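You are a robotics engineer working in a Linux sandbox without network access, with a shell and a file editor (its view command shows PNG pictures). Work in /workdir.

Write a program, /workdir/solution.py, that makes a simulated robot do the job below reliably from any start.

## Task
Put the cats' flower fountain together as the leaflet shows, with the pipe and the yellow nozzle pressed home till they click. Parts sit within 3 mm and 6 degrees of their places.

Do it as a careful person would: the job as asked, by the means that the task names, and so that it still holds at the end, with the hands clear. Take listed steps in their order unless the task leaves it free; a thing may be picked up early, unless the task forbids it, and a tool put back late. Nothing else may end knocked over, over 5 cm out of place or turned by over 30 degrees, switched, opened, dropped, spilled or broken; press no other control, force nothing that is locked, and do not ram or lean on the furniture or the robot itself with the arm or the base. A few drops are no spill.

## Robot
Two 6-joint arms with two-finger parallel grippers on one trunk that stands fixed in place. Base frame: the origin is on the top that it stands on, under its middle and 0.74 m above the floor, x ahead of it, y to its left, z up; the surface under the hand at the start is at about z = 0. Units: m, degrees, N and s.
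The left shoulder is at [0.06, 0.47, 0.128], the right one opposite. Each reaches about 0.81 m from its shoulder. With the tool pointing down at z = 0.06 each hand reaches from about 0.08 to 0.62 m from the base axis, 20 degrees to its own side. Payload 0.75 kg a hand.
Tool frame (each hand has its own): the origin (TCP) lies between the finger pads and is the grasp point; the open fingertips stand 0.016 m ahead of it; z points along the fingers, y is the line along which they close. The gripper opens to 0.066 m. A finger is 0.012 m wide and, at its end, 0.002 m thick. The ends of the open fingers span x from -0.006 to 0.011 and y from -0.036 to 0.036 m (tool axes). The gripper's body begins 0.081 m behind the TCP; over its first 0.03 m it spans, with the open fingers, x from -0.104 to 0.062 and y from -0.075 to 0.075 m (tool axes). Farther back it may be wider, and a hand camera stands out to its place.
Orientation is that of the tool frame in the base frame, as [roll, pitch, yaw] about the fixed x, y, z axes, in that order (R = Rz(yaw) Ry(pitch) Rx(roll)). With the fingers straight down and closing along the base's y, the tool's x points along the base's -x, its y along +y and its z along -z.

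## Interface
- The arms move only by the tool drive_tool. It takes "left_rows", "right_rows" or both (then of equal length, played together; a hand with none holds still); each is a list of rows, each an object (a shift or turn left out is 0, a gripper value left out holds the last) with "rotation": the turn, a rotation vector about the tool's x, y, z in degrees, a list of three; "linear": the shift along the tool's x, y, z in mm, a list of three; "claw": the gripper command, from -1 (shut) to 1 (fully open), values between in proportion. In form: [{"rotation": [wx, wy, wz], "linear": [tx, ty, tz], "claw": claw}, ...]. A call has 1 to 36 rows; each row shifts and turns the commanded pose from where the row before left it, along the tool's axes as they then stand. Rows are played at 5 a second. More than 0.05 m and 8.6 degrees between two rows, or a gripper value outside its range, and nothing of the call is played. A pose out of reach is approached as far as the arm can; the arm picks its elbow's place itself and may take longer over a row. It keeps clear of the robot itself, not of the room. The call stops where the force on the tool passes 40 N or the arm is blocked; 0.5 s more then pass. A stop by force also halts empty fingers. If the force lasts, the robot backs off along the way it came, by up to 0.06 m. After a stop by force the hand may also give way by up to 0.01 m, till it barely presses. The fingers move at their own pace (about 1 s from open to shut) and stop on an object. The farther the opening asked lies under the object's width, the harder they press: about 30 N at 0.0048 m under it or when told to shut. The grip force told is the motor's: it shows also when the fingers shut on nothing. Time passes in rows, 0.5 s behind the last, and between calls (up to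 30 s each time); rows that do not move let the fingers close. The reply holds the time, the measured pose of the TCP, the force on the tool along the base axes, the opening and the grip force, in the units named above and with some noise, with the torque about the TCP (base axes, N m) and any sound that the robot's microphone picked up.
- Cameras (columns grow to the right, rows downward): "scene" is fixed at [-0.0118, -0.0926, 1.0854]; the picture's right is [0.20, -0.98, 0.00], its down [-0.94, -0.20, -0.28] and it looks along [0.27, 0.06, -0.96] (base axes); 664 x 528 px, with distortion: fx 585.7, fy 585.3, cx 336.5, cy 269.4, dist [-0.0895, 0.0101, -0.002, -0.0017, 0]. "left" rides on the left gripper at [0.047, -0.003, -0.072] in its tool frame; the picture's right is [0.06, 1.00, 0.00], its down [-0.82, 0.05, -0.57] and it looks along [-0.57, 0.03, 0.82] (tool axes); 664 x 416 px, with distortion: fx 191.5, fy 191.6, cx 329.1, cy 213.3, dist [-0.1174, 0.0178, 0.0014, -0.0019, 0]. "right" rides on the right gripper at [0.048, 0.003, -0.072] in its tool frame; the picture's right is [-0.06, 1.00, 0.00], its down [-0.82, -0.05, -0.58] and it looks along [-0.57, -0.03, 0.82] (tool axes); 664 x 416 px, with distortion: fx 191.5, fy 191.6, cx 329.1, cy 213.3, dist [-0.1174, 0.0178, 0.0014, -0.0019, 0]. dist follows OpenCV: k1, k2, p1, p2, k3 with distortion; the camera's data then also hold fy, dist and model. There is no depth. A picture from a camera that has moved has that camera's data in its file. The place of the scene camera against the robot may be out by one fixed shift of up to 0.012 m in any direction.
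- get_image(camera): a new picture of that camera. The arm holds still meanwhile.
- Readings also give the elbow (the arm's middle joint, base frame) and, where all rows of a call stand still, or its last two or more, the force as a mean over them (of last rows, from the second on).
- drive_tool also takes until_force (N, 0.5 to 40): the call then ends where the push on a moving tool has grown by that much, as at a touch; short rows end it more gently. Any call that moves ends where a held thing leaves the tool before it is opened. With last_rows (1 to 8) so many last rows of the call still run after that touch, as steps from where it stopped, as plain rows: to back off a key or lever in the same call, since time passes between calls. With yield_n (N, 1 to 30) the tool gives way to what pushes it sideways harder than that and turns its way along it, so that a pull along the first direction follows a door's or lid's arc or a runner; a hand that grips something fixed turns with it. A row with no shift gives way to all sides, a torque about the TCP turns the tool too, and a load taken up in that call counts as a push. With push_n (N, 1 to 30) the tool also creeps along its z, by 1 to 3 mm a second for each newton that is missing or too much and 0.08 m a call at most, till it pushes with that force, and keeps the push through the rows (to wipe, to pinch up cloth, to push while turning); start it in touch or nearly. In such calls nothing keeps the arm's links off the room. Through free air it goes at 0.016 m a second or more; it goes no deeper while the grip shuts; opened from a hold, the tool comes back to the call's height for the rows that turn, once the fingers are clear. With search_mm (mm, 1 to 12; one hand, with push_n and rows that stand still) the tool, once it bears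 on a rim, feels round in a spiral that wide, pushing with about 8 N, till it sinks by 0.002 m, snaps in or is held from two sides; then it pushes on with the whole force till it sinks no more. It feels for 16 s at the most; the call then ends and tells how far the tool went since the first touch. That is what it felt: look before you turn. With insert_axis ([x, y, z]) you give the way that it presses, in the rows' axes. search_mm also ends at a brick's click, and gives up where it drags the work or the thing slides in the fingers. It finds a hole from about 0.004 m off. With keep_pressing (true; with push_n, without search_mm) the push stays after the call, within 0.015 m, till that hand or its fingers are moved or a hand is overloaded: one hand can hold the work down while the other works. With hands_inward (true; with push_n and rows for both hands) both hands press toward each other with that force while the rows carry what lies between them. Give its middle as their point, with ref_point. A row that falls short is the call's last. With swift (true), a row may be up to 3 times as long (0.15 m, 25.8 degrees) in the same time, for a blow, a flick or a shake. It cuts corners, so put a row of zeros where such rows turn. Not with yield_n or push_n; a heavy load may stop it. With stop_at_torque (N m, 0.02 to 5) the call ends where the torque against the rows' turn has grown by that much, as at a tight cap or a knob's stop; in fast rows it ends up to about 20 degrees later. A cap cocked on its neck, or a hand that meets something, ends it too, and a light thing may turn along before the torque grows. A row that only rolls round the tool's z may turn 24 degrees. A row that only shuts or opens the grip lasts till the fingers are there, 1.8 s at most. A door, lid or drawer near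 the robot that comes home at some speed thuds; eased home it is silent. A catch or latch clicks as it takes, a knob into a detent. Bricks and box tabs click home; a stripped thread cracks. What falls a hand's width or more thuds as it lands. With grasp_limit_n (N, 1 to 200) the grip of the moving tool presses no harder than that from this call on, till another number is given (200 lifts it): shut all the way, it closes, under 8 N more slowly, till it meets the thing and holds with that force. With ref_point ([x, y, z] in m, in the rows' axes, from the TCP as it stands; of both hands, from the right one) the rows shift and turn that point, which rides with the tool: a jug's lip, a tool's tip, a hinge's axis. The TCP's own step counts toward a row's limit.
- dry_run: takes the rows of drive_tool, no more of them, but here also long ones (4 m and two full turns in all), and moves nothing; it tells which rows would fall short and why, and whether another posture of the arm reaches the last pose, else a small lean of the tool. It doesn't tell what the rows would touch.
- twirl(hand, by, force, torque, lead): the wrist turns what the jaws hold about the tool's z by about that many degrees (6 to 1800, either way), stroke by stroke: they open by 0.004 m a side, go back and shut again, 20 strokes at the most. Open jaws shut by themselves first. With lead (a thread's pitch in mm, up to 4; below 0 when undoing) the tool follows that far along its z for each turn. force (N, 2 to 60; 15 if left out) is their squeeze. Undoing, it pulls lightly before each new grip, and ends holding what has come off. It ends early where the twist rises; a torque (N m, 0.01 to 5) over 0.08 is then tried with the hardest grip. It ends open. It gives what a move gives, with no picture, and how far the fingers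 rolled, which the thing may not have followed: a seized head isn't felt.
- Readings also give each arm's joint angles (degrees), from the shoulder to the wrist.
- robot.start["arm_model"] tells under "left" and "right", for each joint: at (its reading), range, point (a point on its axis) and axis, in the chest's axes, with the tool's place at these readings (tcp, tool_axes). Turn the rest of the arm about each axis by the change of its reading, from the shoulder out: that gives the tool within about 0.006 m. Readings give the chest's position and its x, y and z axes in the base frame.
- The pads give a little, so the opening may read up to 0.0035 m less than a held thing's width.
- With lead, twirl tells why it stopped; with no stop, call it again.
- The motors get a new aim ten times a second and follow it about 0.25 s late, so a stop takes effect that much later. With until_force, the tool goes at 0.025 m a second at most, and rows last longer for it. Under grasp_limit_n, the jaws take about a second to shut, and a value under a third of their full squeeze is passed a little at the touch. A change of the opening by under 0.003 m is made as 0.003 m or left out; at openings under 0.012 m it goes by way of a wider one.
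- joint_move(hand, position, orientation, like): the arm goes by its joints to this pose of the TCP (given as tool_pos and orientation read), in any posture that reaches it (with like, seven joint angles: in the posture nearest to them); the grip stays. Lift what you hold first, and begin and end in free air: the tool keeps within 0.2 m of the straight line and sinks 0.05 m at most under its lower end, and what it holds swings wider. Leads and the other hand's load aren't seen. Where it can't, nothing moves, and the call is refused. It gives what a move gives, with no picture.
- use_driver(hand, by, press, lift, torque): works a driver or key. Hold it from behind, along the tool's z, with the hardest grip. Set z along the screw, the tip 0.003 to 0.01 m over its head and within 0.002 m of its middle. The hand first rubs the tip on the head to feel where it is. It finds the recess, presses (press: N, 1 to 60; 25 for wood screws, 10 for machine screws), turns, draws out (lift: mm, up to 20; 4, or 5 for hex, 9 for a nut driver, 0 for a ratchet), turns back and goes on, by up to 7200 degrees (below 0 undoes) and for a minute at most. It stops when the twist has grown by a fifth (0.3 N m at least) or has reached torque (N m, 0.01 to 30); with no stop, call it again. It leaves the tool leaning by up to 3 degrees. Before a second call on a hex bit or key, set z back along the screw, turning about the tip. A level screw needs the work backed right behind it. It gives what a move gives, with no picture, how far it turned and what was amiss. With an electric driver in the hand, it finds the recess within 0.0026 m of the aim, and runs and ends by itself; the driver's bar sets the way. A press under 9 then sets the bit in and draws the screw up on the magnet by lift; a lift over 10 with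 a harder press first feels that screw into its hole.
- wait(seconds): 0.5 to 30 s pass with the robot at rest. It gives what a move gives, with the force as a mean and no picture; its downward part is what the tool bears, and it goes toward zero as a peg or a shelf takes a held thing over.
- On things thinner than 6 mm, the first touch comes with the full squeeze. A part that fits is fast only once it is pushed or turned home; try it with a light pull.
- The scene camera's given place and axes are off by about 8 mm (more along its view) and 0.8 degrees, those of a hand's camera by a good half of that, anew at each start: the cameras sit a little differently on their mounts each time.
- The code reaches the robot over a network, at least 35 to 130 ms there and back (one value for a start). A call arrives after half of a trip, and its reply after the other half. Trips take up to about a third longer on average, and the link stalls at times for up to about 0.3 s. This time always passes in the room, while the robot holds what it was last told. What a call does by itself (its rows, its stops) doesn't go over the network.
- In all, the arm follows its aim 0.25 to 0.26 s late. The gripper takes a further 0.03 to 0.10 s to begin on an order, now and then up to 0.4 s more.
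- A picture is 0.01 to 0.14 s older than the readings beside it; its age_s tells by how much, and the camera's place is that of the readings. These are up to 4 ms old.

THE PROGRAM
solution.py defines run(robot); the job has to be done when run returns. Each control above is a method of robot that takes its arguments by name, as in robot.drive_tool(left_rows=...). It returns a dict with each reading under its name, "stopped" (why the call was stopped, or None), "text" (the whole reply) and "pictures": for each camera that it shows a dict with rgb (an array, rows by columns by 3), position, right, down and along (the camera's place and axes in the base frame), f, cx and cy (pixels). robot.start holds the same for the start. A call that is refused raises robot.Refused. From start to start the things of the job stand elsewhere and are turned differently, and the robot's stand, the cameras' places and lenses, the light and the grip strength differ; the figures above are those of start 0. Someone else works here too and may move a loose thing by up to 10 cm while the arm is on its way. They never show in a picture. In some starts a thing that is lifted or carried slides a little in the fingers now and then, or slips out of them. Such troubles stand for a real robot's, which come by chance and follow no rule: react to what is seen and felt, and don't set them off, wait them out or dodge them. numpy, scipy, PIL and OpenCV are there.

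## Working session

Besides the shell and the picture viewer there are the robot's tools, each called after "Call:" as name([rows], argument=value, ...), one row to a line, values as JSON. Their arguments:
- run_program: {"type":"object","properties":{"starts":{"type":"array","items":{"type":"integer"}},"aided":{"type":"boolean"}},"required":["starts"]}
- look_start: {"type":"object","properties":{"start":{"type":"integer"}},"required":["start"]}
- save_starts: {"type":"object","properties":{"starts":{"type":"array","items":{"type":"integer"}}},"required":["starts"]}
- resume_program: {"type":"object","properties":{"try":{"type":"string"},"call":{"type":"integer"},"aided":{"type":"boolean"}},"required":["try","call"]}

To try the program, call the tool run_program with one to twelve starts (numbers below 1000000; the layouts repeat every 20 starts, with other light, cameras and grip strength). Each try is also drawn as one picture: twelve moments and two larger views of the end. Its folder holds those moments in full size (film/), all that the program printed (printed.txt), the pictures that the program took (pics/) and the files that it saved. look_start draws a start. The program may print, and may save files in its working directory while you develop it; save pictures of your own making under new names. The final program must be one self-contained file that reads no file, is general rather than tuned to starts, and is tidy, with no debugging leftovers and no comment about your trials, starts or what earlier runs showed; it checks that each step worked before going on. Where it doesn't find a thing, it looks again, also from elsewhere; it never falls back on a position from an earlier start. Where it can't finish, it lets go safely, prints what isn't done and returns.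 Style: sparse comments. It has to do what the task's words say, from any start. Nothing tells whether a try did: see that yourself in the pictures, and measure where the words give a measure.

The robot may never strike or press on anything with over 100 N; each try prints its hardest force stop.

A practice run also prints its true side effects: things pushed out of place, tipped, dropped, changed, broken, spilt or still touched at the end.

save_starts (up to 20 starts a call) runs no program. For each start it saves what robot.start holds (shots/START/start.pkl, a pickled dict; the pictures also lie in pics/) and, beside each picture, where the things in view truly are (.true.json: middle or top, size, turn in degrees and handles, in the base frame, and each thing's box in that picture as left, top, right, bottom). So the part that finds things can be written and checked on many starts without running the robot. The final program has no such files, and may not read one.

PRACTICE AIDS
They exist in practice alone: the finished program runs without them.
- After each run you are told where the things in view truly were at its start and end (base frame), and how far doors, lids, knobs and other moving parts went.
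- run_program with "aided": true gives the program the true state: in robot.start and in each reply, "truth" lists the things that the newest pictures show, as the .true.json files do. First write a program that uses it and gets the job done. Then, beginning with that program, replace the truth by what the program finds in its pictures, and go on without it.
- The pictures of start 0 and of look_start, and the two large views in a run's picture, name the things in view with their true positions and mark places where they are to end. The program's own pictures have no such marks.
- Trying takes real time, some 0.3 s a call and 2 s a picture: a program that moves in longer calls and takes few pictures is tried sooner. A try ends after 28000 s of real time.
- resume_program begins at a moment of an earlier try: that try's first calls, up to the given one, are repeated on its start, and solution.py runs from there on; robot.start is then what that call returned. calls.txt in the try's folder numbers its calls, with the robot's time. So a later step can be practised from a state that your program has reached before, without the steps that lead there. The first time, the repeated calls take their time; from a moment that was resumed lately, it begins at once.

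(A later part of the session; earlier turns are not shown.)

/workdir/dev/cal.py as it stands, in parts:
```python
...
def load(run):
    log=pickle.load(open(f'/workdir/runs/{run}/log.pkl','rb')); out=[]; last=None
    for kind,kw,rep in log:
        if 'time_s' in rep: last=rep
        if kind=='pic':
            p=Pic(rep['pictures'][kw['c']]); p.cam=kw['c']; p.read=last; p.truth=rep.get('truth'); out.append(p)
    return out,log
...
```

```bash
cd /workdir; cat src/p5_plan.py; python3 - <<'E'
import pickle
L=pickle.load(open('/workdir/runs/030_start189/log.pkl','rb'))
for t in L[509][2]['truth']: print(t)
E
```

```text
# ---------------------------------------------------------------- planning

DOWN = turn(Y, 180)
ROUND = range(0, 360, 15)
LEANS = (-10, 0, 10, 20, 30, 38, 45)
ALL_LEANS = sorted({*LEANS, *range(-180, 180, 15), -52, -38, 52, 142})
# The parts that click home, and how far above their places they may bear before that.
CLICKING = {'pipe': 5, 'nozzle': 11}

# Heights of the grip on the part, the best first, and its width by the hand's yaw.
GRIPS = {
    'pump': ((24,), {0: 34, 90: 40, 180: 34, 270: 40}),
    'sponge': ((26,), {0: 34, 90: 22, 180: 34, 270: 22}),
    'pipe': ((38, 52, 66, 82), dict.fromkeys(ROUND, 12)),
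    'holder': ((21,), dict.fromkeys(ROUND, 27)),
    'filter': ((19.5,), {0: 27, 90: 13, 180: 27, 270: 13}),
    'cover': ((22,), dict.fromkeys(ROUND, 38)),
    'flower': ((15,), dict.fromkeys(range(0, 360, 60), 50)),
    'nozzle': ((12,), dict.fromkeys(ROUND, 21.6)),
}
# The robot's trunk and shoulders, and the room behind the work, where the leaflet stands.
TRUNK = disc(50, (0, 900))
FIXTURES = [TRUNK, *[disc(r, (0, h), at=(68, y)) for y in (470, -470) for r, h in ((105, 90), (55, 200))],
            Block((100, 900), 0, (0, 60), at=(625, 0)), Block((100, 900), 0, (0, 280), at=(660, 0))]


class Grasp:
    """A way to hold a part; `depth` is how far the fingertips reach past the place that they grip."""

    def __init__(self, part, height, yaw, lean, depth):
        heights, widths = GRIPS[part.name]
        self.height, self.yaw, self.lean, self.depth, self.width = height, yaw, lean, depth, widths[yaw]
        self.opening, self.squeeze = min(66, self.width + 6 + depth), 8 if part.name == 'sponge' else 200
        self.sound = depth == 8 and lean in LEANS and not (part.name == 'sponge' and yaw % 180)
        self.cost = (height - heights[0]) / 12 + (8 - depth)
        self.pad = np.array([2.5, 0, 16 - depth])
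        self.T = shift(z=height) @ turn(Z, yaw) @ turn(Y, -lean) @ DOWN @ shift(*-self.pad)

    def dip(self, part, place):
        """How far the hand reaches below the part."""
        hand = hand_points(self.opening)
        return part.shape.lowest(place) - (carry(place @ self.T, hand)[:, 2] + 0.09 * (hand[:, 2] - 20)).min()

    def suits(self, part, place):
        """Whether the hand comes from above and stays over what the part lies on."""
        tool, slack = place @ self.T, 6 * (part.state == 'held' and self is part.grasp)
        return tool[2, 2] < -0.45 and abs(tool[2, 1]) < 0.4 and self.dip(part, place) < slack


class Planner:
    def __init__(self, arms, parts):
        self.arms, self.parts = arms, parts

    def others(self, part):
        return [other for other in self.parts if other.known and other is not part and other.state != 'held']

    def clearance(self, points, part):
        gaps = [block.distance(points).min() for block in FIXTURES] + [points[:, 2].min() + 2]
        for other in self.others(part):
            local = carry(inv(other.world), points)
            near = local[norm(local - other.shape.middle, axis=1) < other.shape.size + 15]
            if len(near):
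                gaps.append(other.shape.distance(near).min())
            if other.name == 'tray':
                # Other people's things may stand beyond it.
                y = other.world[1, 3]
                gaps.append(np.maximum(abs(y) + 168 - np.sign(y) * points[:, 1], points[:, 2] - 90).min())
        return min(gaps)

    def ceiling(self, part):
        """The height above which a load passes over everything."""
        return max([carry(other.world, other.shape.hull)[:, 2].max() for other in self.others(part)] + [105]) + 18

    def above(self, part, place, hold):
        """The tool's pose over a place, when it has the pose `hold` on the part."""
        lowest = min(part.shape.lowest(place), carry(place @ hold, hand_points(66))[:, 2].min() + 10)
        return shift(z=max(25, self.ceiling(part) - lowest)) @ place @ hold

    def cost(self, arm, part, grasp, place):
        """How awkward it is to hold the part at this place and above it."""
        tool = place @ grasp.T
        q, room = arm.angles(tool)
        if room < 3 or (room := min(room, arm.angles(self.above(part, place, grasp.T))[1])) < 3:
            return np.inf
        gap = self.clearance(carry(tool, hand_points(grasp.opening)), part)
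        if gap < 1.5 or TRUNK.distance(arm.links(tool, q)).min() < 25:
            return np.inf
        askew = (180 - tilt_of(tool)) / 25 + 20 * abs(tool[2, 1]) + abs(q[[3, 5]]) @ (0.02, 0.005) / DEG
        return max(0, 30 - room) ** 2 / 60 + max(0, 10 - gap) ** 2 / 10 + askew + grasp.cost

    @staticmethod
    def dislike(arm, part, grasp):
        return sum(25 for other, T in part.shunned if other is arm and apart(T, grasp.T) < 30)

    @staticmethod
    def grasps(part, anyhow):
        ways = itertools.product(*GRIPS[part.name], *((ALL_LEANS, (8, 5, 3)) if anyhow else (LEANS, [8])))
        grasps = {way: Grasp(part, *way) for way in ways}
        return {way: g for way, g in grasps.items() if part.shape.distance(carry(g.T, hand_points(g.opening))).min() > 0.5}

    def depots(self, part, rest):
        """Free places where a part can be put down."""
        places = (shift(x, y) @ turn(Z, yaw) @ rest
                  for x, y, yaw in itertools.product(range(150, 300, 30), range(-200, 201, 40), range(0, 360, 30)))
        free = [place for place in places if self.clearance(carry(place, part.shape.hull) + 3 * Z, part) > 4.9]
        if part.state == 'held' and rest is ONE and tilt_of(part.origin) < 3:
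            free.append(part.origin)
        return free

    def plan(self, part, seat):
        """An arm, a grasp, where to take the part, and whether that is its seat or a place to take it anew."""
        awkward = tilt_of(part.world) > 7 or part.state == 'held' and not part.grasp.sound
        for anyhow in (False, True)[bool(awkward):]:
            cost, *plan = self.cheapest(part, seat, self.grasps(part, anyhow))
            if cost < (np.inf if anyhow else 45):
                return plan
        if part.state != 'held':
            raise Trouble(f'no hand can take the {part.name} to its place')
        arm = self.arms[part is self.arms[1].load]
        part.shunned.append((arm, part.grasp.T))
        return arm, part.grasp, part.origin, False

    def cheapest(self, part, seat, grasps):
        turns = range(0, 360, part.shape.period or 15)

        def put(arm, grasp, place):
            if grasp.sound or part.name in CLICKING and abs(grasp.lean) <= 60:
                return self.cost(arm, part, grasp, place) + self.dislike(arm, part, grasp) + 10 * (not grasp.sound)
            return np.inf

        @functools.cache
        def put_square(arm, way):
            return put(arm, grasps[way], seat) if way in grasps else np.inf

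        def finish(arm, g):
            return min(put_square(arm, (g.height, (g.yaw + yaw) % 360, g.lean, g.depth)) for yaw in turns)

        if part.state == 'held':
            arm = self.arms[part is self.arms[1].load]
            part.grasp.T, picks = inv(part.T), {(arm, part.grasp): 4}
            options = [(put(arm, part.grasp, place), arm, part.grasp, place, True)
                       for place in (seat @ turn(Z, yaw) for yaw in turns)]
        else:
            picks = {(arm, g): self.cost(arm, part, g, part.world) + self.dislike(arm, part, g)
                     for g in grasps.values() if g.suits(part, part.world) for arm in self.arms}
            picks = {pick: cost for pick, cost in picks.items() if cost < np.inf}
            options = [(cost + finish(*pick), *pick, seat, True) for pick, cost in picks.items()]
        best = min(options, key=lambda option: option[0], default=(np.inf,))
        # The pipe is never stood on the table, where it would topple.
        for rest in part.shape.rests[part.name == 'pipe':]:
            firsts = [pick for pick in picks if pick[1].suits(part, rest)]
            if not firsts:
                continue
            first = min(firsts, key=picks.get)
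            if picks[first] + (8 if rest is ONE else 16) > best[0]:
                continue
            seconds = {(arm, g): finish(arm, g) for g in grasps.values() if g.suits(part, rest) for arm in self.arms}
            if rest is not ONE and part.name != 'pipe':
                righter = [other for other in part.shape.rests if other[2, 2] > rest[2, 2] + 0.1]
                for (arm, g), cost in seconds.items():
                    if any(g.suits(part, other) for other in righter):
                        seconds[arm, g] = min(cost, 20 - 40 * rest[2, 2].clip(None, 0) + g.cost)
                    seconds[arm, g] += 8
            second = min(seconds, key=seconds.get, default=None)
            detour = picks[first] + seconds.get(second, np.inf) + 8
            lift = shift(z=max(0, first[1].dip(part, rest)))
            for place in self.depots(part, rest) if detour < best[0] else []:
                cost = detour + self.cost(first[0], part, first[1], lift @ place)
                if cost < best[0]:
                    cost += self.cost(second[0], part, second[1], place)
                if cost < best[0]:
                    best = (cost, *first, lift @ place, False)
        return best

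    def gap(self, arm, tool, busy):
        """The gap between an arm with its tool at this pose and some balls."""
        centres, radii = arm.balls(tool, arm.angles(tool)[0])
        return (cdist(centres, busy[0]) - radii[:, None] - busy[1]).min()

    def lookout(self, arm, target, busy, slant, side=0):
        """A pose from which a hand sees the target from about this slant and side without being in the way."""
        bearing = np.arctan2(*(target - arm.joints.shoulder)[1::-1]) / DEG
        best = (np.inf, None)
        for aside, pitch, distance in itertools.product(range(-45, 46, 15), (-8, 0, 8, 16), (210, 240, 280, 330)):
            view = shift(*target) @ turn(Z, bearing + aside) @ turn(Y, -slant - pitch) @ shift(z=distance)
            tool = view @ turn(Y, 14) @ DOWN @ shift(*-arm.mount[:3, 3])
            cost = distance / 20 + abs(aside - side) / 15 + abs(pitch) / 6
            if (cost < best[0] and tool[2, 3] > self.ceiling(None) + 20 and arm.angles(tool)[1] > 8
                    and self.gap(arm, tool, busy) > 30 and self.clearance(carry(tool, hand_points(66)), None) > 30):
                best = (cost, tool)
        return best[1]
{'name': 'fountain basin', 'centre': [0.292, -0.046, 0.043], 'size': [0.2, 0.16, 0.086], 'yaw': 39.0, 'tilt': 0, 'foot_top_z': [0.0, 0.086]}
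{'name': 'fountain pump', 'centre': [0.298, -0.041, 0.027], 'size': [0.04, 0.034, 0.041], 'yaw': 38.0, 'tilt': 0, 'foot_top_z': [0.006, 0.047]}
{'name': 'intake sponge', 'centre': [0.329, -0.018, 0.021], 'size': [0.022, 0.034, 0.03], 'yaw': -141.0, 'tilt': 0, 'foot_top_z': [0.006, 0.036]}
{'name': 'filter holder', 'centre': [0.292, -0.046, 0.068], 'size': [0.187, 0.147, 0.027], 'yaw': 39.0, 'tilt': 0, 'foot_top_z': [0.054, 0.081]}
{'name': 'carbon filter', 'centre': [0.336, -0.011, 0.07], 'size': [0.056, 0.12, 0.024], 'yaw': -141.0, 'tilt': 0, 'foot_top_z': [0.058, 0.082]}
{'name': 'carbon filter', 'centre': [0.248, -0.082, 0.07], 'size': [0.056, 0.12, 0.024], 'yaw': 39.0, 'tilt': 0, 'foot_top_z': [0.058, 0.082]}
{'name': 'fountain cover', 'centre': [0.291, -0.046, 0.093], 'size': [0.2, 0.16, 0.028], 'yaw': -141.0, 'tilt': 0, 'foot_top_z': [0.079, 0.107]}
{'name': 'fountain flower', 'centre': [0.292, -0.046, 0.116], 'size': [0.057, 0.052, 0.018], 'yaw': 98.0, 'tilt': 0, 'foot_top_z': [0.107, 0.125]}
{'name': 'riser pipe', 'centre': [0.292, -0.046, 0.085], 'size': [0.012, 0.012, 0.098], 'yaw': -148.0, 'tilt': 0, 'foot_top_z': [0.036, 0.134]}
{'name': 'yellow nozzle', 'centre': [0.292, -0.047, 0.135], 'size': [0.022, 0.022, 0.018], 'yaw': -77.0, 'tilt': 5, 'foot_top_z': [0.125, 0.146]}
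{'name': 'flower fountain tray', 'centre': [0.353, -0.373, 0.008], 'size': [0.29, 0.29, 0.016], 'yaw': -94.0, 'tilt': 0, 'foot_top_z': [0.0, 0.016]}
{'name': 'flower fountain leaflet', 'centre': [0.625, -0.04, 0.133], 'size': [0.42, 0.193, 0.265], 'yaw': -90.0, 'tilt': 0, 'foot_top_z': [0.0, 0.265]}
{'name': 'flower fountain tray', 'centre': [0.359, 0.269, 0.013], 'size': [0.29, 0.29, 0.025], 'yaw': -93.0, 'tilt': 0, 'foot_top_z': [0.0, 0.025]}
```

```bash
cd /workdir; export OMP_NUM_THREADS=1; cat > dev/noz.py <<'E'
# noz.py glob: the nozzle's true tilt along its way
import pickle,glob,sys,numpy as np
from scipy.spatial.transform import Rotation as R
for run in sorted(sum((glob.glob('/workdir/runs/'+g) for g in sys.argv[1:]),[])):
    try: L=pickle.load(open(run+'/log.pkl','rb'))
    except Exception: continue
    sn=[n for n,(k,kw,r) in enumerate(L) if 'snap' in str(r.get('heard'))]
    if len(sn)<2: continue
    s=sn[-1]; r=L[s][2]
    pos={h:np.array(r[h+'_tool_pos']) for h in('left','right')}
    h='left' if 'left_rows' in L[s][1] else 'right'
    M=R.from_euler('xyz',r[h+'_orientation'],degrees=True).as_matrix()
    lean=np.degrees(np.arcsin(M[2,0])); roll=np.degrees(np.arcsin(M[2,1]))
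    seq=[]
    for n,(k,kw,q) in enumerate(L):
        if k=='get_image' and n>s-32:
            for t in q.get('truth',[]):
                if t['name']=='yellow nozzle' and t['centre'][2]>0.04: seq.append(str(t['tilt']))
        if n==s: seq.append('|')
    pipe=[t['tilt'] for k,kw,q in L[s:] if k=='get_image' for t in q.get('truth',[]) if t['name']=='riser pipe']
    q=r[h+'_joint angles']
    print(run[-12:],h[0],'lean %5.1f roll %5.1f'%(lean,roll),'F %4.1f'%max(L[i][2][h+'_force'][2] for i in range(s-4,s+1)),'q4 %4.0f q5 %4.0f q6 %4.0f'%tuple(q[4:]),'pipe',pipe[-1:] ,''.join(seq))
E
python3 dev/noz.py '01*' '02*' '03*' | tail -75
```

```text
013_start102 l lean -17.4 roll  -4.5 F 11.9 q4    6 q5   76 q6   -5 pipe [0] 0111122|3344
013_start103 l lean -18.3 roll   2.1 F 13.8 q4   -1 q5   68 q6   -4 pipe [0] 1112222|88777777777774433333333
013_start104 l lean -34.0 roll   4.6 F 12.8 q4   -6 q5   51 q6    2 pipe [0] 0112222|33444
013_start105 l lean -15.7 roll  -2.1 F 16.5 q4    1 q5   74 q6    6 pipe [0] 0112233|4444
013_start108 l lean -16.2 roll   4.2 F 17.9 q4   -3 q5   76 q6   -3 pipe [0] 0111122|2233
013_start109 l lean -15.8 roll  -1.3 F 15.5 q4    2 q5   72 q6   -4 pipe [0] 0222233|3344
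013_start112 l lean -10.4 roll  -0.4 F 16.2 q4    0 q5   82 q6    2 pipe [0] 1111122|1122
013_start113 l lean -24.9 roll   2.2 F 17.1 q4    1 q5   61 q6   -8 pipe [0] 0112222|221111111111122333322223333444444554455666666555555555556634333333333333333333333333
013_start115 l lean -35.3 roll  -3.6 F 13.8 q4   -3 q5   50 q6   12 pipe [1] 0111111|22333
017_start119 l lean -11.0 roll   3.2 F 19.1 q4   -4 q5   81 q6    5 pipe [0] 0111111|0000
017_start133 l lean -28.2 roll   2.0 F 21.9 q4    2 q5   56 q6   -8 pipe [0] 0111111|1111
018_start120 l lean -26.0 roll   3.8 F 17.1 q4   -3 q5   60 q6   -2 pipe [0] 1112222|2211
018_start121 l lean  -8.8 roll  -2.0 F 14.7 q4    1 q5   82 q6    5 pipe [0] 000111122|1111
018_start122 r lean -17.2 roll   1.3 F 22.7 q4    2 q5   62 q6   -2 pipe [0] 0000000011|1100
018_start123 r lean   0.5 roll   2.9 F 15.2 q4    3 q5   88 q6    1 pipe [0] 111122444444|4444
021_start127 l lean   3.6 roll   3.5 F 16.3 q4   -3 q5   93 q6    3 pipe [0] 1111111|2211
021_start128 l lean -16.5 roll   4.6 F 23.2 q4   -4 q5   76 q6   -4 pipe [] 0222233|3333
021_start129 l lean -16.5 roll  -1.1 F 20.2 q4    2 q5   71 q6   -3 pipe [0] 0112222|3333
021_start130 l lean  -8.6 roll  -4.2 F 18.1 q4    2 q5   82 q6   13 pipe [0] 0111122|3333
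021_start131 l lean -43.5 roll   2.2 F 17.5 q4   12 q5   41 q6  -20 pipe [0] 1101111|1111
021_start132 l lean -10.2 roll  -0.5 F 20.9 q4    0 q5   84 q6    3 pipe [0] 0111133|2222
021_start135 l lean -34.1 roll  -4.0 F 17.5 q4   -2 q5   53 q6   10 pipe [0] 0112222|3322
021_start136 l lean -18.5 roll  -3.1 F 19.4 q4   -1 q5   70 q6   14 pipe [0] 1112233|2222
021_start138 l lean -40.0 roll  -0.9 F 15.1 q4    6 q5   43 q6   -8 pipe [0] 0000022|2211
021_start139 l lean  -9.3 roll   3.4 F 18.8 q4   -4 q5   84 q6    5 pipe [0] 0112211|1111
021_start140 l lean -25.6 roll   4.2 F 21.5 q4   -3 q5   60 q6   -2 pipe [0] 0111122|2222
021_start141 l lean  -8.8 roll  -2.2 F 18.7 q4    2 q5   81 q6    3 pipe [0] 0101111|1111
022_start144 l lean -35.0 roll   4.7 F 24.4 q4   -6 q5   50 q6    1 pipe [0] 0222233|3322
022_start145 l lean -16.4 roll  -2.0 F 20.3 q4    0 q5   74 q6    6 pipe [0] 0223333|2222
022_start146 l lean   1.0 roll   2.7 F 15.8 q4   -3 q5   85 q6   -6 pipe [0] 0111111|1122
022_start147 l lean   3.4 roll   2.9 F 22.2 q4   -3 q5   92 q6    3 pipe [0] 1110011|1111
022_start148 l lean -16.1 roll   4.9 F 24.7 q4   -4 q5   77 q6   -4 pipe [0] 0112222|3322
022_start149 l lean  -7.4 roll  -1.0 F 18.9 q4    1 q5   89 q6   -3 pipe [0] 0222222|2211
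022_start150 l lean  -8.2 roll  -4.1 F 18.4 q4    2 q5   83 q6   13 pipe [0] 0111122|2222
022_start151 l lean -44.5 roll   2.1 F 18.3 q4   12 q5   38 q6  -19 pipe [0] 0000000|0000
023_start152 l lean -10.8 roll  -0.6 F 19.0 q4    0 q5   82 q6    2 pipe [0] 0111111|0000
023_start153 l lean -27.0 roll   2.0 F 22.7 q4    2 q5   59 q6   -8 pipe [0] 0222222|2211
023_start156 l lean -18.7 roll  -2.2 F 25.6 q4    3 q5   71 q6   -1 pipe [0] 1222233|3322
023_start157 l lean -27.1 roll   0.3 F 19.5 q4   -3 q5   61 q6    6 pipe [0] 1222233|2222
023_start160 l lean -25.7 roll   3.8 F 14.8 q4   -3 q5   60 q6   -2 pipe [0] 0222222|2222
024_start163 l lean -17.8 roll   2.4 F 19.2 q4   -2 q5   70 q6   -1 pipe [0] 0223344|4444
024_start164 l lean -36.3 roll   5.4 F 18.6 q4   -7 q5   47 q6    2 pipe [0] 0001111|0011
024_start166 l lean   1.2 roll   2.7 F 15.9 q4   -3 q5   85 q6   -5 pipe [0] 0222222|3333
024_start169 l lean -16.0 roll  -1.2 F 17.5 q4    2 q5   72 q6   -4 pipe [0] 0222233|3333
024_start170 l lean  -8.8 roll  -4.3 F 23.2 q4    2 q5   82 q6   12 pipe [0] 0112233|2222
024_start171 l lean -37.2 roll   2.3 F 16.4 q4   -8 q5   52 q6   10 pipe [0] 0001111|0011
025_start173 l lean -26.8 roll   2.1 F 23.2 q4    2 q5   59 q6   -9 pipe [0] 1112222|1111
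025_start174 l lean -34.6 roll   0.2 F 22.8 q4    2 q5   50 q6   -5 pipe [0] 1222222|1100
025_start175 l lean -36.8 roll  -3.9 F 24.6 q4   -3 q5   47 q6   12 pipe [0] 0000000|0000
025_start176 l lean -19.2 roll  -2.2 F 21.7 q4    3 q5   70 q6   -3 pipe [0] 1112222|3322
025_start177 l lean -28.3 roll   0.2 F 19.5 q4   -4 q5   59 q6    7 pipe [] 0111122|1111
025_start178 l lean -36.5 roll  -1.4 F 17.7 q4    6 q5   50 q6   -8 pipe [0] 1222222|2222
025_start179 l lean  -8.9 roll   3.8 F 20.1 q4   -2 q5   83 q6  -10 pipe [0] 1111122|2211
025_start180 l lean -26.4 roll   3.9 F 21.3 q4   -3 q5   60 q6   -2 pipe [0] 0222222|2211
025_start181 l lean  -9.3 roll  -2.2 F 16.3 q4    2 q5   81 q6    3 pipe [0] 0111111|2222
025_start182 l lean -15.2 roll  -4.9 F 18.9 q4    6 q5   81 q6   -5 pipe [0] 0223344|5544
025_start183 l lean -17.9 roll   2.0 F 17.3 q4   -1 q5   70 q6   -4 pipe [0] 0222233|4422
030_start172 l lean  -9.8 roll  -0.5 F 21.1 q4    0 q5   85 q6    2 pipe [0] 0111122|3333
030_start184 l lean -35.4 roll   5.4 F 17.1 q4   -6 q5   49 q6    2 pipe [0] 0112222|2222
030_start185 l lean -16.4 roll  -2.4 F 19.1 q4    1 q5   74 q6    6 pipe [0] 0223233|4444
030_start186 l lean   1.3 roll   2.1 F 24.0 q4   -2 q5   85 q6   -6 pipe [0] 0111111|3322
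030_start187 l lean   3.0 roll   3.4 F 21.2 q4   -3 q5   92 q6    3 pipe [0] 1111111|1111
030_start188 l lean -16.5 roll   4.3 F 21.7 q4   -3 q5   76 q6   -4 pipe [0] 0222222|3333
030_start189 l lean -14.8 roll  -1.4 F 13.8 q4    2 q5   74 q6   -3 pipe [0] 0223333|5555
030_start190 l lean  -8.2 roll  -4.1 F 17.5 q4    2 q5   83 q6   13 pipe [0] 0111122|3333
030_start191 l lean -44.6 roll   2.2 F 12.6 q4   11 q5   38 q6  -19 pipe [0] 0111111|0000
030_start192 l lean -10.7 roll  -0.6 F 22.0 q4    0 q5   84 q6    2 pipe [0] 0111122|5544
030_start193 l lean -28.5 roll   2.4 F 22.2 q4    2 q5   55 q6   -9 pipe [0] 0000000|1111
030_start194 l lean -34.7 roll   0.5 F 20.6 q4    2 q5   50 q6   -5 pipe [0] 0212211|1111
```

```bash
cd /workdir; ls dev; cat dev/snap.py; cat dev/build.py; cat dev/wrap*.py 2>/dev/null | head -150
```

```text
T4.pkl
T4b.pkl
base0.py
bench.py
build.py
c1.py
c10.py
c11.py
c12.py
c2.py
c3.py
c4.py
c5.py
c6.py
c7.py
c8.py
c9.py
cal.py
cams_007_start1.pkl
cams_007_start10.pkl
crop.py
e1.py
e2.py
e3.py
e4.py
e5.py
end.py
ins.py
kin.py
lib.py
mont.py
moved.py
noz.py
par.pkl
par2.pkl
pj.py
plot.py
rel.py
sh.py
snap.py
sum.py
t1.py
t10.py
t11.py
t12.py
t13.py
t14.py
t15.py
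t16.py
t17.py
t18.py
t19.py
t2.py
t20.py
t21.py
t3.py
t4.py
t5.py
t6.py
t7.py
t8.py
t9.py
tr.sh
tt.py
tz.py
vw.py
world.py
wrap.py
x_adrift.py
x_cheat.py
x_cover.py
x_drop.py
x_dry.py
x_fric.py
x_press.py
z1.py
z10.py
z2.py
z3.py
z4.py
z5.py
z6.py
z7.py
z8.py
z8b.py
z9.py
from lib import *
import zlib,io,os
class Mock:
    def get_image(s,camera): return s.rep
def loads(f,robot=None):
    class U(pickle.Unpickler):
        def persistent_load(s,i): return robot if i[0]=='robot' else globals()[i[1]] if i[0]=='cls' else SHAPES[i[1]]
    b=open(f,'rb').read()
    return U(io.BytesIO(b if 'ck_' in f else zlib.decompress(b))).load()
LOG={}; PICS={}
def get(run,n,kind='t'):
    run=run if run[0]=='/' else '/workdir/runs/'+run
    if run not in LOG:
        LOG[run]=pickle.load(open(run+'/log.pkl','rb'))
        fs=sorted((f for f in glob.glob(run+'/pics/*.png') if '/000_' not in f),key=lambda f:int(os.path.basename(f).split('_')[0]))
        PICS[run]=dict(zip([i+1 for i,l in enumerate(LOG[run]) if l[0]=='get_image'],fs))
    r=Mock(); e,cam,extra=loads(f'{run}/{kind}{n:04d}.pkl',r); log=LOG[run]
    k,kw,rep=log[n-1] if not isinstance(log,dict) else log[n]
    shot=dict(rep['pictures'][cam.name]); shot['rgb']=cv2.imread(PICS[run][n])[...,::-1]
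    r.rep={'pictures':{cam.name:shot}}; e.truth=rep.get('truth',[])
    return e,cam,extra
def numbers(run,kind='t'): return sorted(int(f[-8:-4]) for f in glob.glob(f'/workdir/runs/{run}/{kind}[0-9]*.pkl'))
def labels(sh):
    lab={}
    for bi,bl in enumerate(sh.blocks):
        ks=bl.kinds
        for k in ks:
            bl.kinds=k
            for r_ in bl.edges(sh.pitch): lab[r_[:13].round(2).tobytes()]='%d%s'%(bi,k)
        bl.kinds=ks
    return lab
# build.py [final] | - [expfile] | run_start:call[,run_start:call...] expfile
import sys,glob,base64,zlib,pickle
s=''.join(open(f).read() for f in sorted(glob.glob('/workdir/src/p[1-9]*.py')))
a=sys.argv[1:]
if a!=['final']:
    s+=open('/workdir/dev/wrap.py').read(); R={}
    for spec in a[0].split(',') if a and a[0]!='-' else []:
        run,n=spec.split(':'); run='/workdir/runs/'+run.replace('_','_start'); f=sorted(glob.glob(f'{run}/ck_{n}_*.pkl'))[0]
        t=[l[2]['time_s'] for l in pickle.load(open(run+'/log.pkl','rb'))[:int(n)] if 'time_s' in l[2]][-1]
        R[t]=base64.b64encode(zlib.compress(open(f,'rb').read())).decode(); print(f,t)
    s+='RESUME=%r\n'%R
    if len(a)>1: s+=open(a[1]).read()
open('/workdir/solution.py','w').write(s); compile(s,'s','exec')


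# ================================================================ DEV WRAPPER
import pickle, io, time, base64, traceback, zlib
np.set_printoptions(precision=1, suppress=True, linewidth=250, floatmode='fixed', sign=' ')
NAMES={'fountain basin':'basin','fountain pump':'pump','intake sponge':'sponge','filter holder':'holder','carbon filter':'filter','fountain cover':'cover','fountain flower':'flower','riser pipe':'pipe','yellow nozzle':'nozzle','flower fountain tray':'tray'}
class D: pass
D.log=[]; D.n=0; D.truth={}; D.t=0; D.out=None; D.npic=0; D.job=None; D.tic=time.process_time()
def say(*a):
    D.out.write(' '.join(str(x) for x in a)+'\n'); D.out.flush()
class Proxy:
    def __init__(s, r): s.r=r; s.start=r.start; s.Refused=r.Refused
    def __getattr__(s, k):
        def f(**kw):
            D.n+=1
            try: rep=getattr(s.r,k)(**kw)
            except s.Refused as e:
                say('#%d REFUSED'%D.n,k,e); raise
            D.log.append((k,kw,{a:b for a,b in rep.items() if a!='pictures'}|({'pictures':{c:{x:y for x,y in p.items() if x!='rgb'} for c,p in rep['pictures'].items()}} if 'pictures' in rep else {})))
            if 'time_s' in rep: D.t=rep['time_s']
            if k=='get_image' and rep.get('truth'): D.truth=rep['truth']
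            if k!='get_image':
                h='left' if 'left_rows' in kw or kw.get('hand')=='left' else 'right'
                ex={a:b for a,b in rep.items() if a not in ('text','truth','pictures','time_s','stopped') and not a.startswith(('left','right','chest'))}
                say('#%d t%.1f'%(D.n,D.t),h[0],len(kw.get(h+'_rows',[])),'grip' if 'grasp_limit_n' in kw else 'feel' if 'search_mm' in kw else {a:b for a,b in kw.items() if 'rows' not in a} or '',np.array(rep[h+'_tool_pos'])*1000,'F',np.array(rep[h+'_force']),'w%.1f'%(rep[h+'_width']*1000),rep['stopped'] or '', 'HEARD '+str(rep['heard']) if 'heard' in rep else '')
            return rep
        return f
def true_of(part):
    th=D.truth if isinstance(D.truth,list) else D.truth.get('things',[])
    c=[t for t in th if NAMES.get(t['name'])==part.name]
    if not c: return None
    m=carry(part.world,part.shape.middle)
    return min(c,key=lambda t:norm(np.array(t['centre'])*1000-m))
def err(part):
    t=true_of(part)
    if t is None: return ''
    e=carry(part.world,part.shape.middle)-np.array(t['centre'])*1000
    return '(%.1f %.1f %.1f y%.1f t%.0f/%s)'%(*e,wrap(yaw_of(part.world)-t['yaw'],part.shape.period) if part.shape.period else 0,tilt_of(part.world),t['tilt'])
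def dumps(job):
    class P(pickle.Pickler):
        def persistent_id(s,o):
            if isinstance(o,Proxy): return ('robot','')
            if isinstance(o,type) and globals().get(o.__name__) is o: return ('cls',o.__name__)
            if isinstance(o,Shape): return ('shape',[k for k,v in SHAPES.items() if v is o][0])
    b=io.BytesIO(); P(b).dump(job); return b.getvalue()
def loads(b,robot):
    class U(pickle.Unpickler):
        def persistent_load(s,i): return robot if i[0]=='robot' else globals()[i[1]] if i[0]=='cls' else SHAPES[i[1]]
    return U(io.BytesIO(b)).load()
def brief(a):
    return 'pic' if isinstance(a,Picture) else a.name if hasattr(a,'name') else 'g(%d,%d,%d%s)'%(a.height,a.yaw,a.lean,'' if a.depth==8 else ',d%d'%a.depth) if isinstance(a,Grasp) else '%s/%.0f'%(a[:3,3],yaw_of(a)) if isinstance(a,np.ndarray) and a.ndim==2 else '[%s]'%','.join(map(brief,a)) if isinstance(a,(list,tuple)) else '%.1f'%a if isinstance(a,float) else str(a)
def traced(cls,name,check=False):
    if not hasattr(cls,name): return
    f=getattr(cls,name)
    def g(s,*a,**k):
        say('==',name,*map(brief,a[:1] if name=='confirm' else a),'call',D.n)
        if check: open('ck_%d_%s.pkl'%(D.n,name),'wb').write(dumps((s,a,D.n)))
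        try: r=f(s,*a,**k)
        except Trouble as e:
            say('== TROUBLE in',name,e); raise
        if r is not None and not isinstance(r,(Picture,list)): say('==',name,'->',brief(r))
        return r
    g.__name__=name
    setattr(cls,name,g)
for n_ in 'search fetch release set_down seated find_fountain orient align confirm'.split(): traced(Job,n_)
for n_ in 'advance put insert recover'.split(): traced(Job,n_,True)
traced(Planner,'plan')
_stroke=Arm.stroke
def stroke(s,goal,*a):
    _stroke(s,goal,*a); say('   miss',(s.tool.world@s.load.T-goal@s.load.T)[:3,3])
Arm.stroke=stroke
_doubt=Eyes.doubt
def doubt(s,p,part,fit):
    f=_doubt(s,p,part,fit); p.all[part]=f; f.doubted='' if f is fit else '*%.2f'%fit.quality; return f
Eyes.doubt=doubt
_turned=Eyes.turned
def turned(s,p,part):
    v=_turned(s,p,part); say('   vote',part.name,'%.0f'%v); return v
Eyes.turned=turned
_shoot,_fit,_look,_find=Eyes.shoot,Eyes.fit,Eyes.look,Eyes.find
def shoot(s,camera):
    p=_shoot(s,camera); p.all={}; p.n=D.n; return p
def fit(s,picture,part,*a,**k):
    f=_fit(s,picture,part,*a,**k)
    if f: picture.all[part]=f
    return f
def draw(p,tag=''):
    im=cv2.resize(p.rgb[...,::-1].clip(0,255).astype(np.uint8),None,fx=2,fy=2,interpolation=cv2.INTER_CUBIC)
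    for f in p.all.values():
        if f.count:
            for u,m in zip(p.project(carry(f.pose,f.edges[:,:3])),f.met): cv2.circle(im,tuple((((u+.5)*2-.5)*16).astype(int)),14,(255,0,255) if m>.3 else (0,0,255),-1,cv2.LINE_AA,4)
    cv2.imwrite('o%04d.jpg'%p.n,im if not p.camera.arm else im[:560,164:1164],[cv2.IMWRITE_JPEG_QUALITY,88])
def look(s,camera,*w,**k):
    open('s%04d.pkl'%(D.n+1),'wb').write(zlib.compress(dumps((s,camera,w)),1))
    p=_look(s,camera,*w,**k)
    say('#%d'%p.n,camera.name.upper(),*['%s%s%.2f/%d/%.1f%s%s'%(pt.name[:3],':' if pt in p.seen else '!',f.quality,f.count,f.surprise,getattr(f,'doubted',''),err(pt) if pt in w or pt.name in('basin','pipe') else '') for pt,f in p.all.items()])
    draw(p); return p
def find(s,p,part,*a,**k):
    f=_find(s,p,part,*a,**k)
    say('   find',part.name,p.camera.name,f and '%.2f/%d'%(f.merit,f.count),part.known and (brief(part.world),err(part)))
    if f: p.all[part]=f; draw(p)
    return f
Eyes.shoot,Eyes.fit,Eyes.look,Eyes.find=shoot,fit,look,find
_guess,_judge=Eyes.guess,Eyes.judge
def what(part,T): return '%s u%s'%(carry(T,part.shape.middle).round().astype(int),T[2,:3])
def guess(s,p,part,lost):
    g=_guess(s,p,part,lost); t=true_of(part)
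    say('   guess',p.camera.name,*['%.2f%s'%(m,what(part,T)) for m,T in g[:3]],'TRUE',t and (t['centre'],t['tilt'])); return g
def judge(s,part,views,T):
    m,U=_judge(s,part,views,T); say('   judge %.2f'%m,what(part,U)); return m,U
Eyes.guess,Eyes.judge=guess,judge
DROPS={}; FORCE=[]
_follow,_hold=Arm.follow,Job.hold
def hold(s,arm,part,grasp):
    _hold(s,arm,part,grasp); D.fall=None
    if D.rng.random()<DROPS.get(part.name,0) and not part.dropped: D.fall=D.rng.uniform(20,130) if D.rng.random()<.7 else D.rng.uniform(0.1,1)**0.7*(norm((part.world-s.seat(part))[:2,3])+230)
def follow(s,path,**k):
    if s.load and getattr(D,'fall',None):
        pts=np.array([s.joints.forward(q)[0][:3,3] for q in [s.joints.q]+list(path)]); L=np.cumsum(norm(np.diff(pts,axis=0),axis=1))
        if L[-1]>D.fall:
            i=int(np.searchsorted(L,D.fall)); D.fall=None; D.openat=(max(0,min(i,len(path)-1)-1),(s.width+8)/33-1); say('== INJECT DROP',s.load.name)
            r=_follow(s,path[:i+2],**k); s.grip(0); return dict(r,stopped='stopped: the held thing left the tool')
        D.fall-=L[-1]
    return _follow(s,path,**k)
_drive=Arm.drive
def drive(s,rows,**k):
    if getattr(D,'openat',None):
        i,c=D.openat; D.openat=None; rows=list(rows); i=min(i,len(rows)-1); rows[i]=dict(rows[i],claw=min(1,c))
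    return _drive(s,rows,**k)
Arm.follow,Job.hold,Arm.drive=follow,hold,drive
_work=Job.work
def work(s):
    try: _work(s)
    except Trouble: raise
    except Exception:
        say(traceback.format_exc()); raise
Job.work=work
_run=run
def run(robot):
    D.out=open('trace.txt','w'); r=Proxy(robot); D.rng=np.random.default_rng(int(abs(robot.start['left_force'][0]*1000+robot.start['right_tool_pos'][0]*1e6+robot.start['left_tool_pos'][1]*1e7)))
    try:
        if RESUME:
            job,a,D.n=loads(zlib.decompress(base64.b64decode(RESUME[min(RESUME,key=lambda t:abs(t-robot.start.get("time_s",0)))])),r); job.on_reply(robot.start) if 'time_s' in robot.start else 0; resumed(job,*a)
        else: _run(r)
    except Exception:
        say(traceback.format_exc()); print(traceback.format_exc()[-500:])
    finally:
        pickle.dump(D.log,open('log.pkl','wb')); print('calls',D.n,'t',D.t,'cpu %.0f'%(time.process_time()-D.tic))
```

```bash
cd /workdir; cat src/p4_eyes.py; grep -n "nozzle" src/p1_shapes.py src/p2_vision.py
```

```text
# ---------------------------------------------------------------- looking

WORK_ZONE = np.array([(110, -600), (520, 600)])
FALL_ZONE = np.array([(-60, -650), (580, 650)])
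TRAY_FLOOR = 5


class Eyes:
    def __init__(self, robot, belief, arms, parts):
        self.robot, self.belief, self.arms, self.parts = robot, belief, arms, parts
        self.scene = Frame(belief, None, Picture(robot.start['pictures']['scene']).pose, spread(7, 10, 0.7, 0.7))
        self.scene.name, self.scene.arm = 'scene', None
        self.random = np.random.default_rng(0)

    def shoot(self, camera):
        picture = Picture(self.robot.get_image(camera=camera.name)['pictures'][camera.name])
        picture.camera, picture.seen, picture.missed = camera, {}, {}
        if camera.arm:
            camera.arm.now_at(picture.pose @ inv(camera.arm.mount))
            picture.bare = picture.clear.copy()
            picture.mask_fingers(inv(camera.T), camera.arm.width)
        return picture

    def viewer(self, picture, part):
        """A function from the part's pose before the camera to those of its edges that show."""
        camera = inv(picture.camera.world)
        others = [(other.shape, camera @ other.world) for other in self.parts if other.there and other is not part]
        balls = [arm.balls() for arm in self.arms if arm is not picture.camera.arm]
        centres, radii = carry(camera, np.vstack([b[0] for b in balls])), np.concatenate([b[1] for b in balls])

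        def in_line(points, centres, radii):
            length = norm(points, axis=1, keepdims=True)
            along = points / length @ centres.T
            nearest = along.clip(0, length)
            return (centres ** 2).sum(1) - 2 * nearest * along + nearest ** 2 < radii ** 2

        def visible(T):
            edges = part.shape.edges
            edges = edges[faces(edges, T[None])[0] & picture.shows(carry(T, edges[:, :3]))]
            points, middle = carry(T, edges[:, :3]), carry(T, part.shape.middle)[None]
            near = in_line(middle, centres, radii + part.shape.size)[0]
            hidden = in_line(points, centres[near], radii[near]).any(1)
            for shape, W in others + [(part.shape, T)]:
                if in_line(middle, carry(W, shape.middle)[None], shape.size + part.shape.size).any():
                    hidden |= shape.hides(carry(inv(W), points), inv(W)[:3, 3], -0.5 if W is T else 1.3)
            return edges[~hidden]

        return visible

    def climb(self, picture, edges, poses, blur, shake, most=120):
        """The best of many poses, bettered in ever sharper pictures. `shake` moves one by about a pixel."""
        edges = edges[faces(edges, poses[:60]).mean(0) > 0.12]
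        edges = edges[self.random.permutation(len(edges))[:most]]
        scores = np.concatenate([picture.scores(edges, some, blur) for some in np.array_split(poses, len(poses) // 3000 + 1)])
        poses = poses[np.argsort(-scores)[:30]]
        while blur > 0.9:
            twists = self.random.standard_normal((len(poses), 30, 6)) @ shake.T * blur * 0.6
            twists[:, 0] = 0
            poses, blur = np.repeat(poses, 30, 0) @ as_poses(twists.reshape(-1, 6)), blur / 1.6
            scores = picture.scores(edges, poses, blur).reshape(-1, 30)
            best = np.arange(len(scores)) * 30 + scores.argmax(1)
            poses = poses[np.concatenate([np.argsort(-scores.ravel())[:10], best[np.argsort(-scores.max(1))[:20]]])]
        return poses

    @staticmethod
    def floor(picture, shape, T):
        """The part of a fit's error that no number of edge points averages out."""
        ray = carry(T, shape.middle)
        pixel = norm(ray) / picture.focal[0]
        along = T[:3, :3].T @ ray / shape.size * 0.12 * pixel
        covariance = np.diag(np.repeat([0.1 + 0.08 * pixel, 0.15 * pixel / shape.size + 0.05 * DEG], 3) ** 2)
        covariance[:3, :3] += np.outer(along, along)
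        return covariance

    def fit(self, picture, part, tries=1):
        return self.match(picture, part.shape, self.viewer(picture, part), *self.belief.expect(part, picture.camera), tries)

    def match(self, picture, shape, visible, expected, covariance, tries=1):
        """Fits a shape near where it is expected; None if too little of it would show."""
        floor, edges = self.floor(picture, shape, expected), visible(expected)
        if len(edges) < 18:
            return None
        uv = picture.project(carry(expected, edges[:, :3]))
        extent = np.sqrt(uv.var(0).sum())
        if extent < 2.5:
            return None
        root = np.linalg.cholesky(covariance + floor)
        draw = lambda count: expected @ as_poses(self.random.standard_normal((count, 6)) @ root.T * 1.2)
        stray = np.sqrt(np.mean([(picture.project(carry(T, edges[:, :3])) - uv) ** 2 for T in draw(20)]))
        starts = [expected] if stray < 3 else []
        for k in range(tries if stray > 1 else 0):
            blur = 1.6 ** round(np.log(np.clip(min(stray / (3 + 2 * k), extent / 4), 1, 7)) / np.log(1.6))
            starts.append(self.climb(picture, edges, draw(min(int(200 * stray), 3000)), blur, root / stray)[0])
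        fits = [Fit(picture, visible, start, expected, covariance + floor) for start in starts]
        fit = max(fits, key=lambda fit: fit.merit - 0.002 * fit.surprise ** 2)
        fit.floor = floor
        fit.good = fit.merit > np.interp(stray, (1.5, 5), (0.42, 0.52)) and fit.surprise < 4.8
        return fit

    def accept(self, picture, part, fit):
        self.belief.fuse(part, picture.camera, fit.pose, fit.information, fit.force, fit.floor)
        picture.seen[part] = fit

    def doubt(self, picture, part, fit):
        """Allows that the part has moved or the arm is not where it seems, if that fits clearly better."""
        before = self.belief.P.copy()
        part.unsettle()
        if part.root is not part and all(other.root is not part.root for other in picture.seen):
            part.root.unsettle()
        if picture.camera.arm and not picture.seen and part.state != 'held':
            picture.camera.arm.doubt()
        wide = self.fit(picture, part, 3)
        if wide and wide.good and wide.merit > 0.55:
            margin = 0.05 + 0.01 * wide.surprise ** 2 if part.state in ('held', 'put') else 0.15 + 8 / (fit.count + 1)
            if wide.merit > fit.merit + (margin if fit.surprise < 4.8 else -0.02):
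                return wide
        self.belief.P = before
        return fit

    def look(self, camera, *wanted):
        """Takes a picture and updates the belief by all known parts in it, the clearest first."""
        picture = self.shoot(camera)
        fits = {part: self.fit(picture, part) for part in self.parts if part.there and part.shape.colour}
        for part in sorted(filter(fits.get, fits), key=lambda part: -fits[part].merit * fits[part].count ** 0.15):
            fit = self.fit(picture, part) if picture.seen else fits[part]
            for arm in self.arms:
                if arm.load is part and arm is not camera.arm and fit and fit.merit > 0.55 and fit.surprise > 3.8:
                    arm.doubt()
                    fit = self.fit(picture, part)
            if fit and not (fit.good and fit.quality > 0.75):
                if part in wanted and fit.count > 25 or fit.count > 100 and not fit.good and not picture.seen:
                    fit = self.doubt(picture, part, fit)
            if fit and fit.good:
                self.accept(picture, part, fit)
            elif fit and fit.count > 30 and fit.quality < 0.35:
                picture.missed[part] = fit
        return picture

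    def turned(self, picture, part):
        """By how many edge points the part fits better when it is turned half round."""
        met = []
        for _ in range(2):
            fit = self.fit(picture, part)
            met.append(fit.met.sum() if fit and fit.count else 0)
            part.move(turn(Z, 180))
        return met[1] - met[0]

    def calibrate(self, arm):
        """Finds the hand camera's mount from the open fingers in its picture."""
        picture = self.shoot(arm.camera)
        picture.clear, edges = picture.bare, finger_edges(arm.width)
        expected, covariance = self.belief.expect(arm.tool, arm.camera)
        root = np.linalg.cholesky(covariance)
        poses = expected @ as_poses(self.random.standard_normal((3000, 6)) @ root.T * 1.2)
        start = self.climb(picture, edges, poses, 1.6 ** 3, root / 8)[0]
        floor = np.diag(spread(0.2, 0.3, 0.15, 0.15) ** 2)
        fit = Fit(picture, lambda T: edges, start, expected, covariance + floor)
        if fit.quality > 0.6:
            self.belief.fuse(arm.tool, arm.camera, fit.pose, fit.information, fit.force, floor)

    def find_tray(self, picture, tray, part):
        """Looks for the rim of the tray that a part lies on."""
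        camera = picture.camera.world
        twists = self.random.uniform(-1, 1, (12000, 6)) * spread(65, 0, 0, 2)
        poses = inv(camera) @ level(shift(z=-part.world[2, 3]) @ part.world) @ as_poses(twists)
        shake = np.diag([1, 1, 0, 0, 0, 1 / 200]) * camera[2, 3] / picture.focal[0]
        tray.T, tray.known = camera @ self.climb(picture, tray.shape.edges, poses, 1.6, shake, 400)[0], True

    def clues(self, picture, part, rest, lost):
        """The rays through a part's colour, for each mm that they fall, and how likely each is to hit it."""
        shape, camera = part.shape, picture.camera.world
        eye, drop = camera[:3, 3], camera[2, 3] - TRAY_FLOOR - carry(rest, shape.anchor[0] * Z)[2]
        blur = max(1, 0.4 * shape.anchor[1] * picture.focal[0] / drop)
        like = cv2.GaussianBlur(picture.likeness(KEYS.index(shape.colour)), (0, 0), blur) * picture.clear
        v, u = np.nonzero(like[::2, ::2] > 0.3)
        if len(u) < 2:
            return None, np.zeros(1)
        rays = picture.rays(np.column_stack([u, v]) * 2.0) @ camera[:3, :3].T
        rays /= (-rays[:, 2:]).clip(0.01)
        places, zone = (eye + rays * drop)[:, :2], WORK_ZONE if lost is None else FALL_ZONE
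        chance = like[2 * v, 2 * u] ** 3 * ((places > zone[0]) & (places < zone[1])).all(1)
        if lost is not None:
            chance *= 0.01 + np.exp(-0.5 * (norm(places - lost[:2], axis=1) / 80) ** 2)
        for other in self.parts:
            if other.there and other is not part and other.shape.colour:
                local = inv(other.world)
                if lost is None:
                    chance *= other.shape.distance(carry(local, np.insert(places, 2, 8, 1))) > 3
                elif other.shape.colour == shape.colour:
                    chance *= ~other.shape.hides(carry(local, eye + rays * eye[2]), carry(local, eye), 2)
        return rays, chance

    def propose(self, picture, part, rest=ONE, lost=None, count=20000):
        """A few likely poses of a part that lies like `rest`; if `lost` at some place, also askew on other things."""
        shape, camera = part.shape, picture.camera.world
        eye, (height, size) = camera[:3, 3], shape.anchor
        rays, chance = self.clues(picture, part, rest, lost)
        if not chance.any():
            return []
        rays = rays[self.random.choice(len(rays), count, p=chance / chance.sum())]
        yaws = np.arctan2(-rays[:, 1], -rays[:, 0]) + self.random.uniform(0, shape.period if rest is ONE else 360, count) * DEG
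        poses, floors = as_poses(np.outer(yaws, (0, 0, 0, 0, 0, 1))) @ rest, TRAY_FLOOR * (part.name != 'basin')
        shake = np.diag([1, 1, 0, 0, 0, bool(shape.period) / shape.size])
        if lost is not None:
            tilts = self.random.standard_normal((count, 6)) * spread(0, 0, 12, 0) * self.random.integers(0, 2, (count, 1))
            over_basin = norm((lost - self.parts[0].middle)[:2]) < 150 + shape.size
            poses, floors = as_poses(tilts) @ poses, self.random.uniform(0, 95 if over_basin else 12, count)
            shake = np.diag([1, 1, 1, 1 / shape.size, 1 / shape.size, bool(shape.period) / shape.size])
        poses[:, 2, 3] = floors - (poses[:, 2, :3] @ shape.hull.T).min(1)
        patch = height * poses[:, :3, 2]
        poses[:, :2, 3] = (eye + rays * (eye[2] - poses[:, 2, 3] - patch[:, 2])[:, None] - patch)[:, :2]
        poses[:, :2, 3] += self.random.normal(0, 0.25 * size, (count, 2))
        pixel = (eye[2] - height) / picture.focal[0]
        blur = 1.6 ** round(np.log(np.clip(shape.size / pixel / 16, 1.6, 4)) / np.log(1.6))
        best = []
        for T in camera @ self.climb(picture, shape.edges, inv(camera) @ poses, blur, shake * pixel):
            if len(best) < 4 and all(norm(T[:3, 3] - other[:3, 3]) > 8 for other in best):
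                best.append(T)
        if rest is ONE and shape.period == 360:
            return best + [T @ turn(Z, 180) for T in best]
        if rest is not ONE and not shape.period:
            return best + [T @ shift(*shape.middle) @ pose(spin(rest[2, :3] * np.pi), 0) @ shift(*-shape.middle) for T in best]
        return best

    def find(self, picture, part):
        """Looks for a part that stands as it was laid out, and adopts the best pose if it fits well."""
        sigma = spread(8, 2 * (part.name != 'basin') + 0.2, 0.1, 6 * bool(part.shape.period) + 0.1)
        best = None
        for T in self.propose(picture, part):
            part.reset(None, T, sigma)
            expected, covariance = self.belief.expect(part, picture.camera)
            floor = self.floor(picture, part.shape, expected)
            fit = Fit(picture, self.viewer(picture, part), expected, expected, covariance + floor)
            fit.floor, fit.start = floor, T
            if best is None or fit.merit > best.merit:
                best = fit
        part.known = best is not None and best.merit > 0.5
        if part.known:
            part.reset(None, best.start, sigma)
            self.accept(picture, part, best)
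        return best

    def guess(self, picture, part, lost):
        """Merits and poses of a lost part, lying on any of its sides; the best first."""
        camera, visible = picture.camera.world, self.viewer(picture, part)
        guesses = []
        for rest in part.shape.rests:
            starts = [inv(camera) @ T for T in self.propose(picture, part, rest, lost)]
            fits = [Fit(picture, visible, T, T, np.diag(spread(4, 4, 5, 5) ** 2)) for T in starts]
            guesses += [(fit.merit, camera @ fit.pose) for fit in sorted(fits, key=lambda fit: -fit.merit)[:3]]
        return sorted((guess for guess in guesses if guess[0] > 0.4), key=lambda guess: -guess[0])

    def judge(self, part, views, T):
        """How well a guess holds up in several views, and the pose that they agree on."""
        covariance, merits = np.diag(spread(10, 10, 8, 8) ** 2), []
        for picture, camera, visible in views * 2:
            fit = self.match(picture, part.shape, visible, inv(camera) @ T, covariance)
            merits.append(fit.merit if fit else 0.35)
            if fit and fit.good:
                T = camera @ fit.pose
                covariance = np.linalg.inv(np.linalg.inv(covariance) + fit.information) + np.diag(spread(1.2, 1.2, 0.7, 0.7) ** 2)
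        return np.mean(merits[len(views):]), T
src/p1_shapes.py:1:"""Puts the flower fountain together: pump, sponge, pipe, holder, filters, cover, flower, nozzle.
src/p1_shapes.py:268:    'nozzle': Shape([disc(10.8, (0, 14), 'tbv', 'yellow'), disc(6, (14, 18)), disc(6.5, (0, 0), 'u', 'dark', solid=False)],
```

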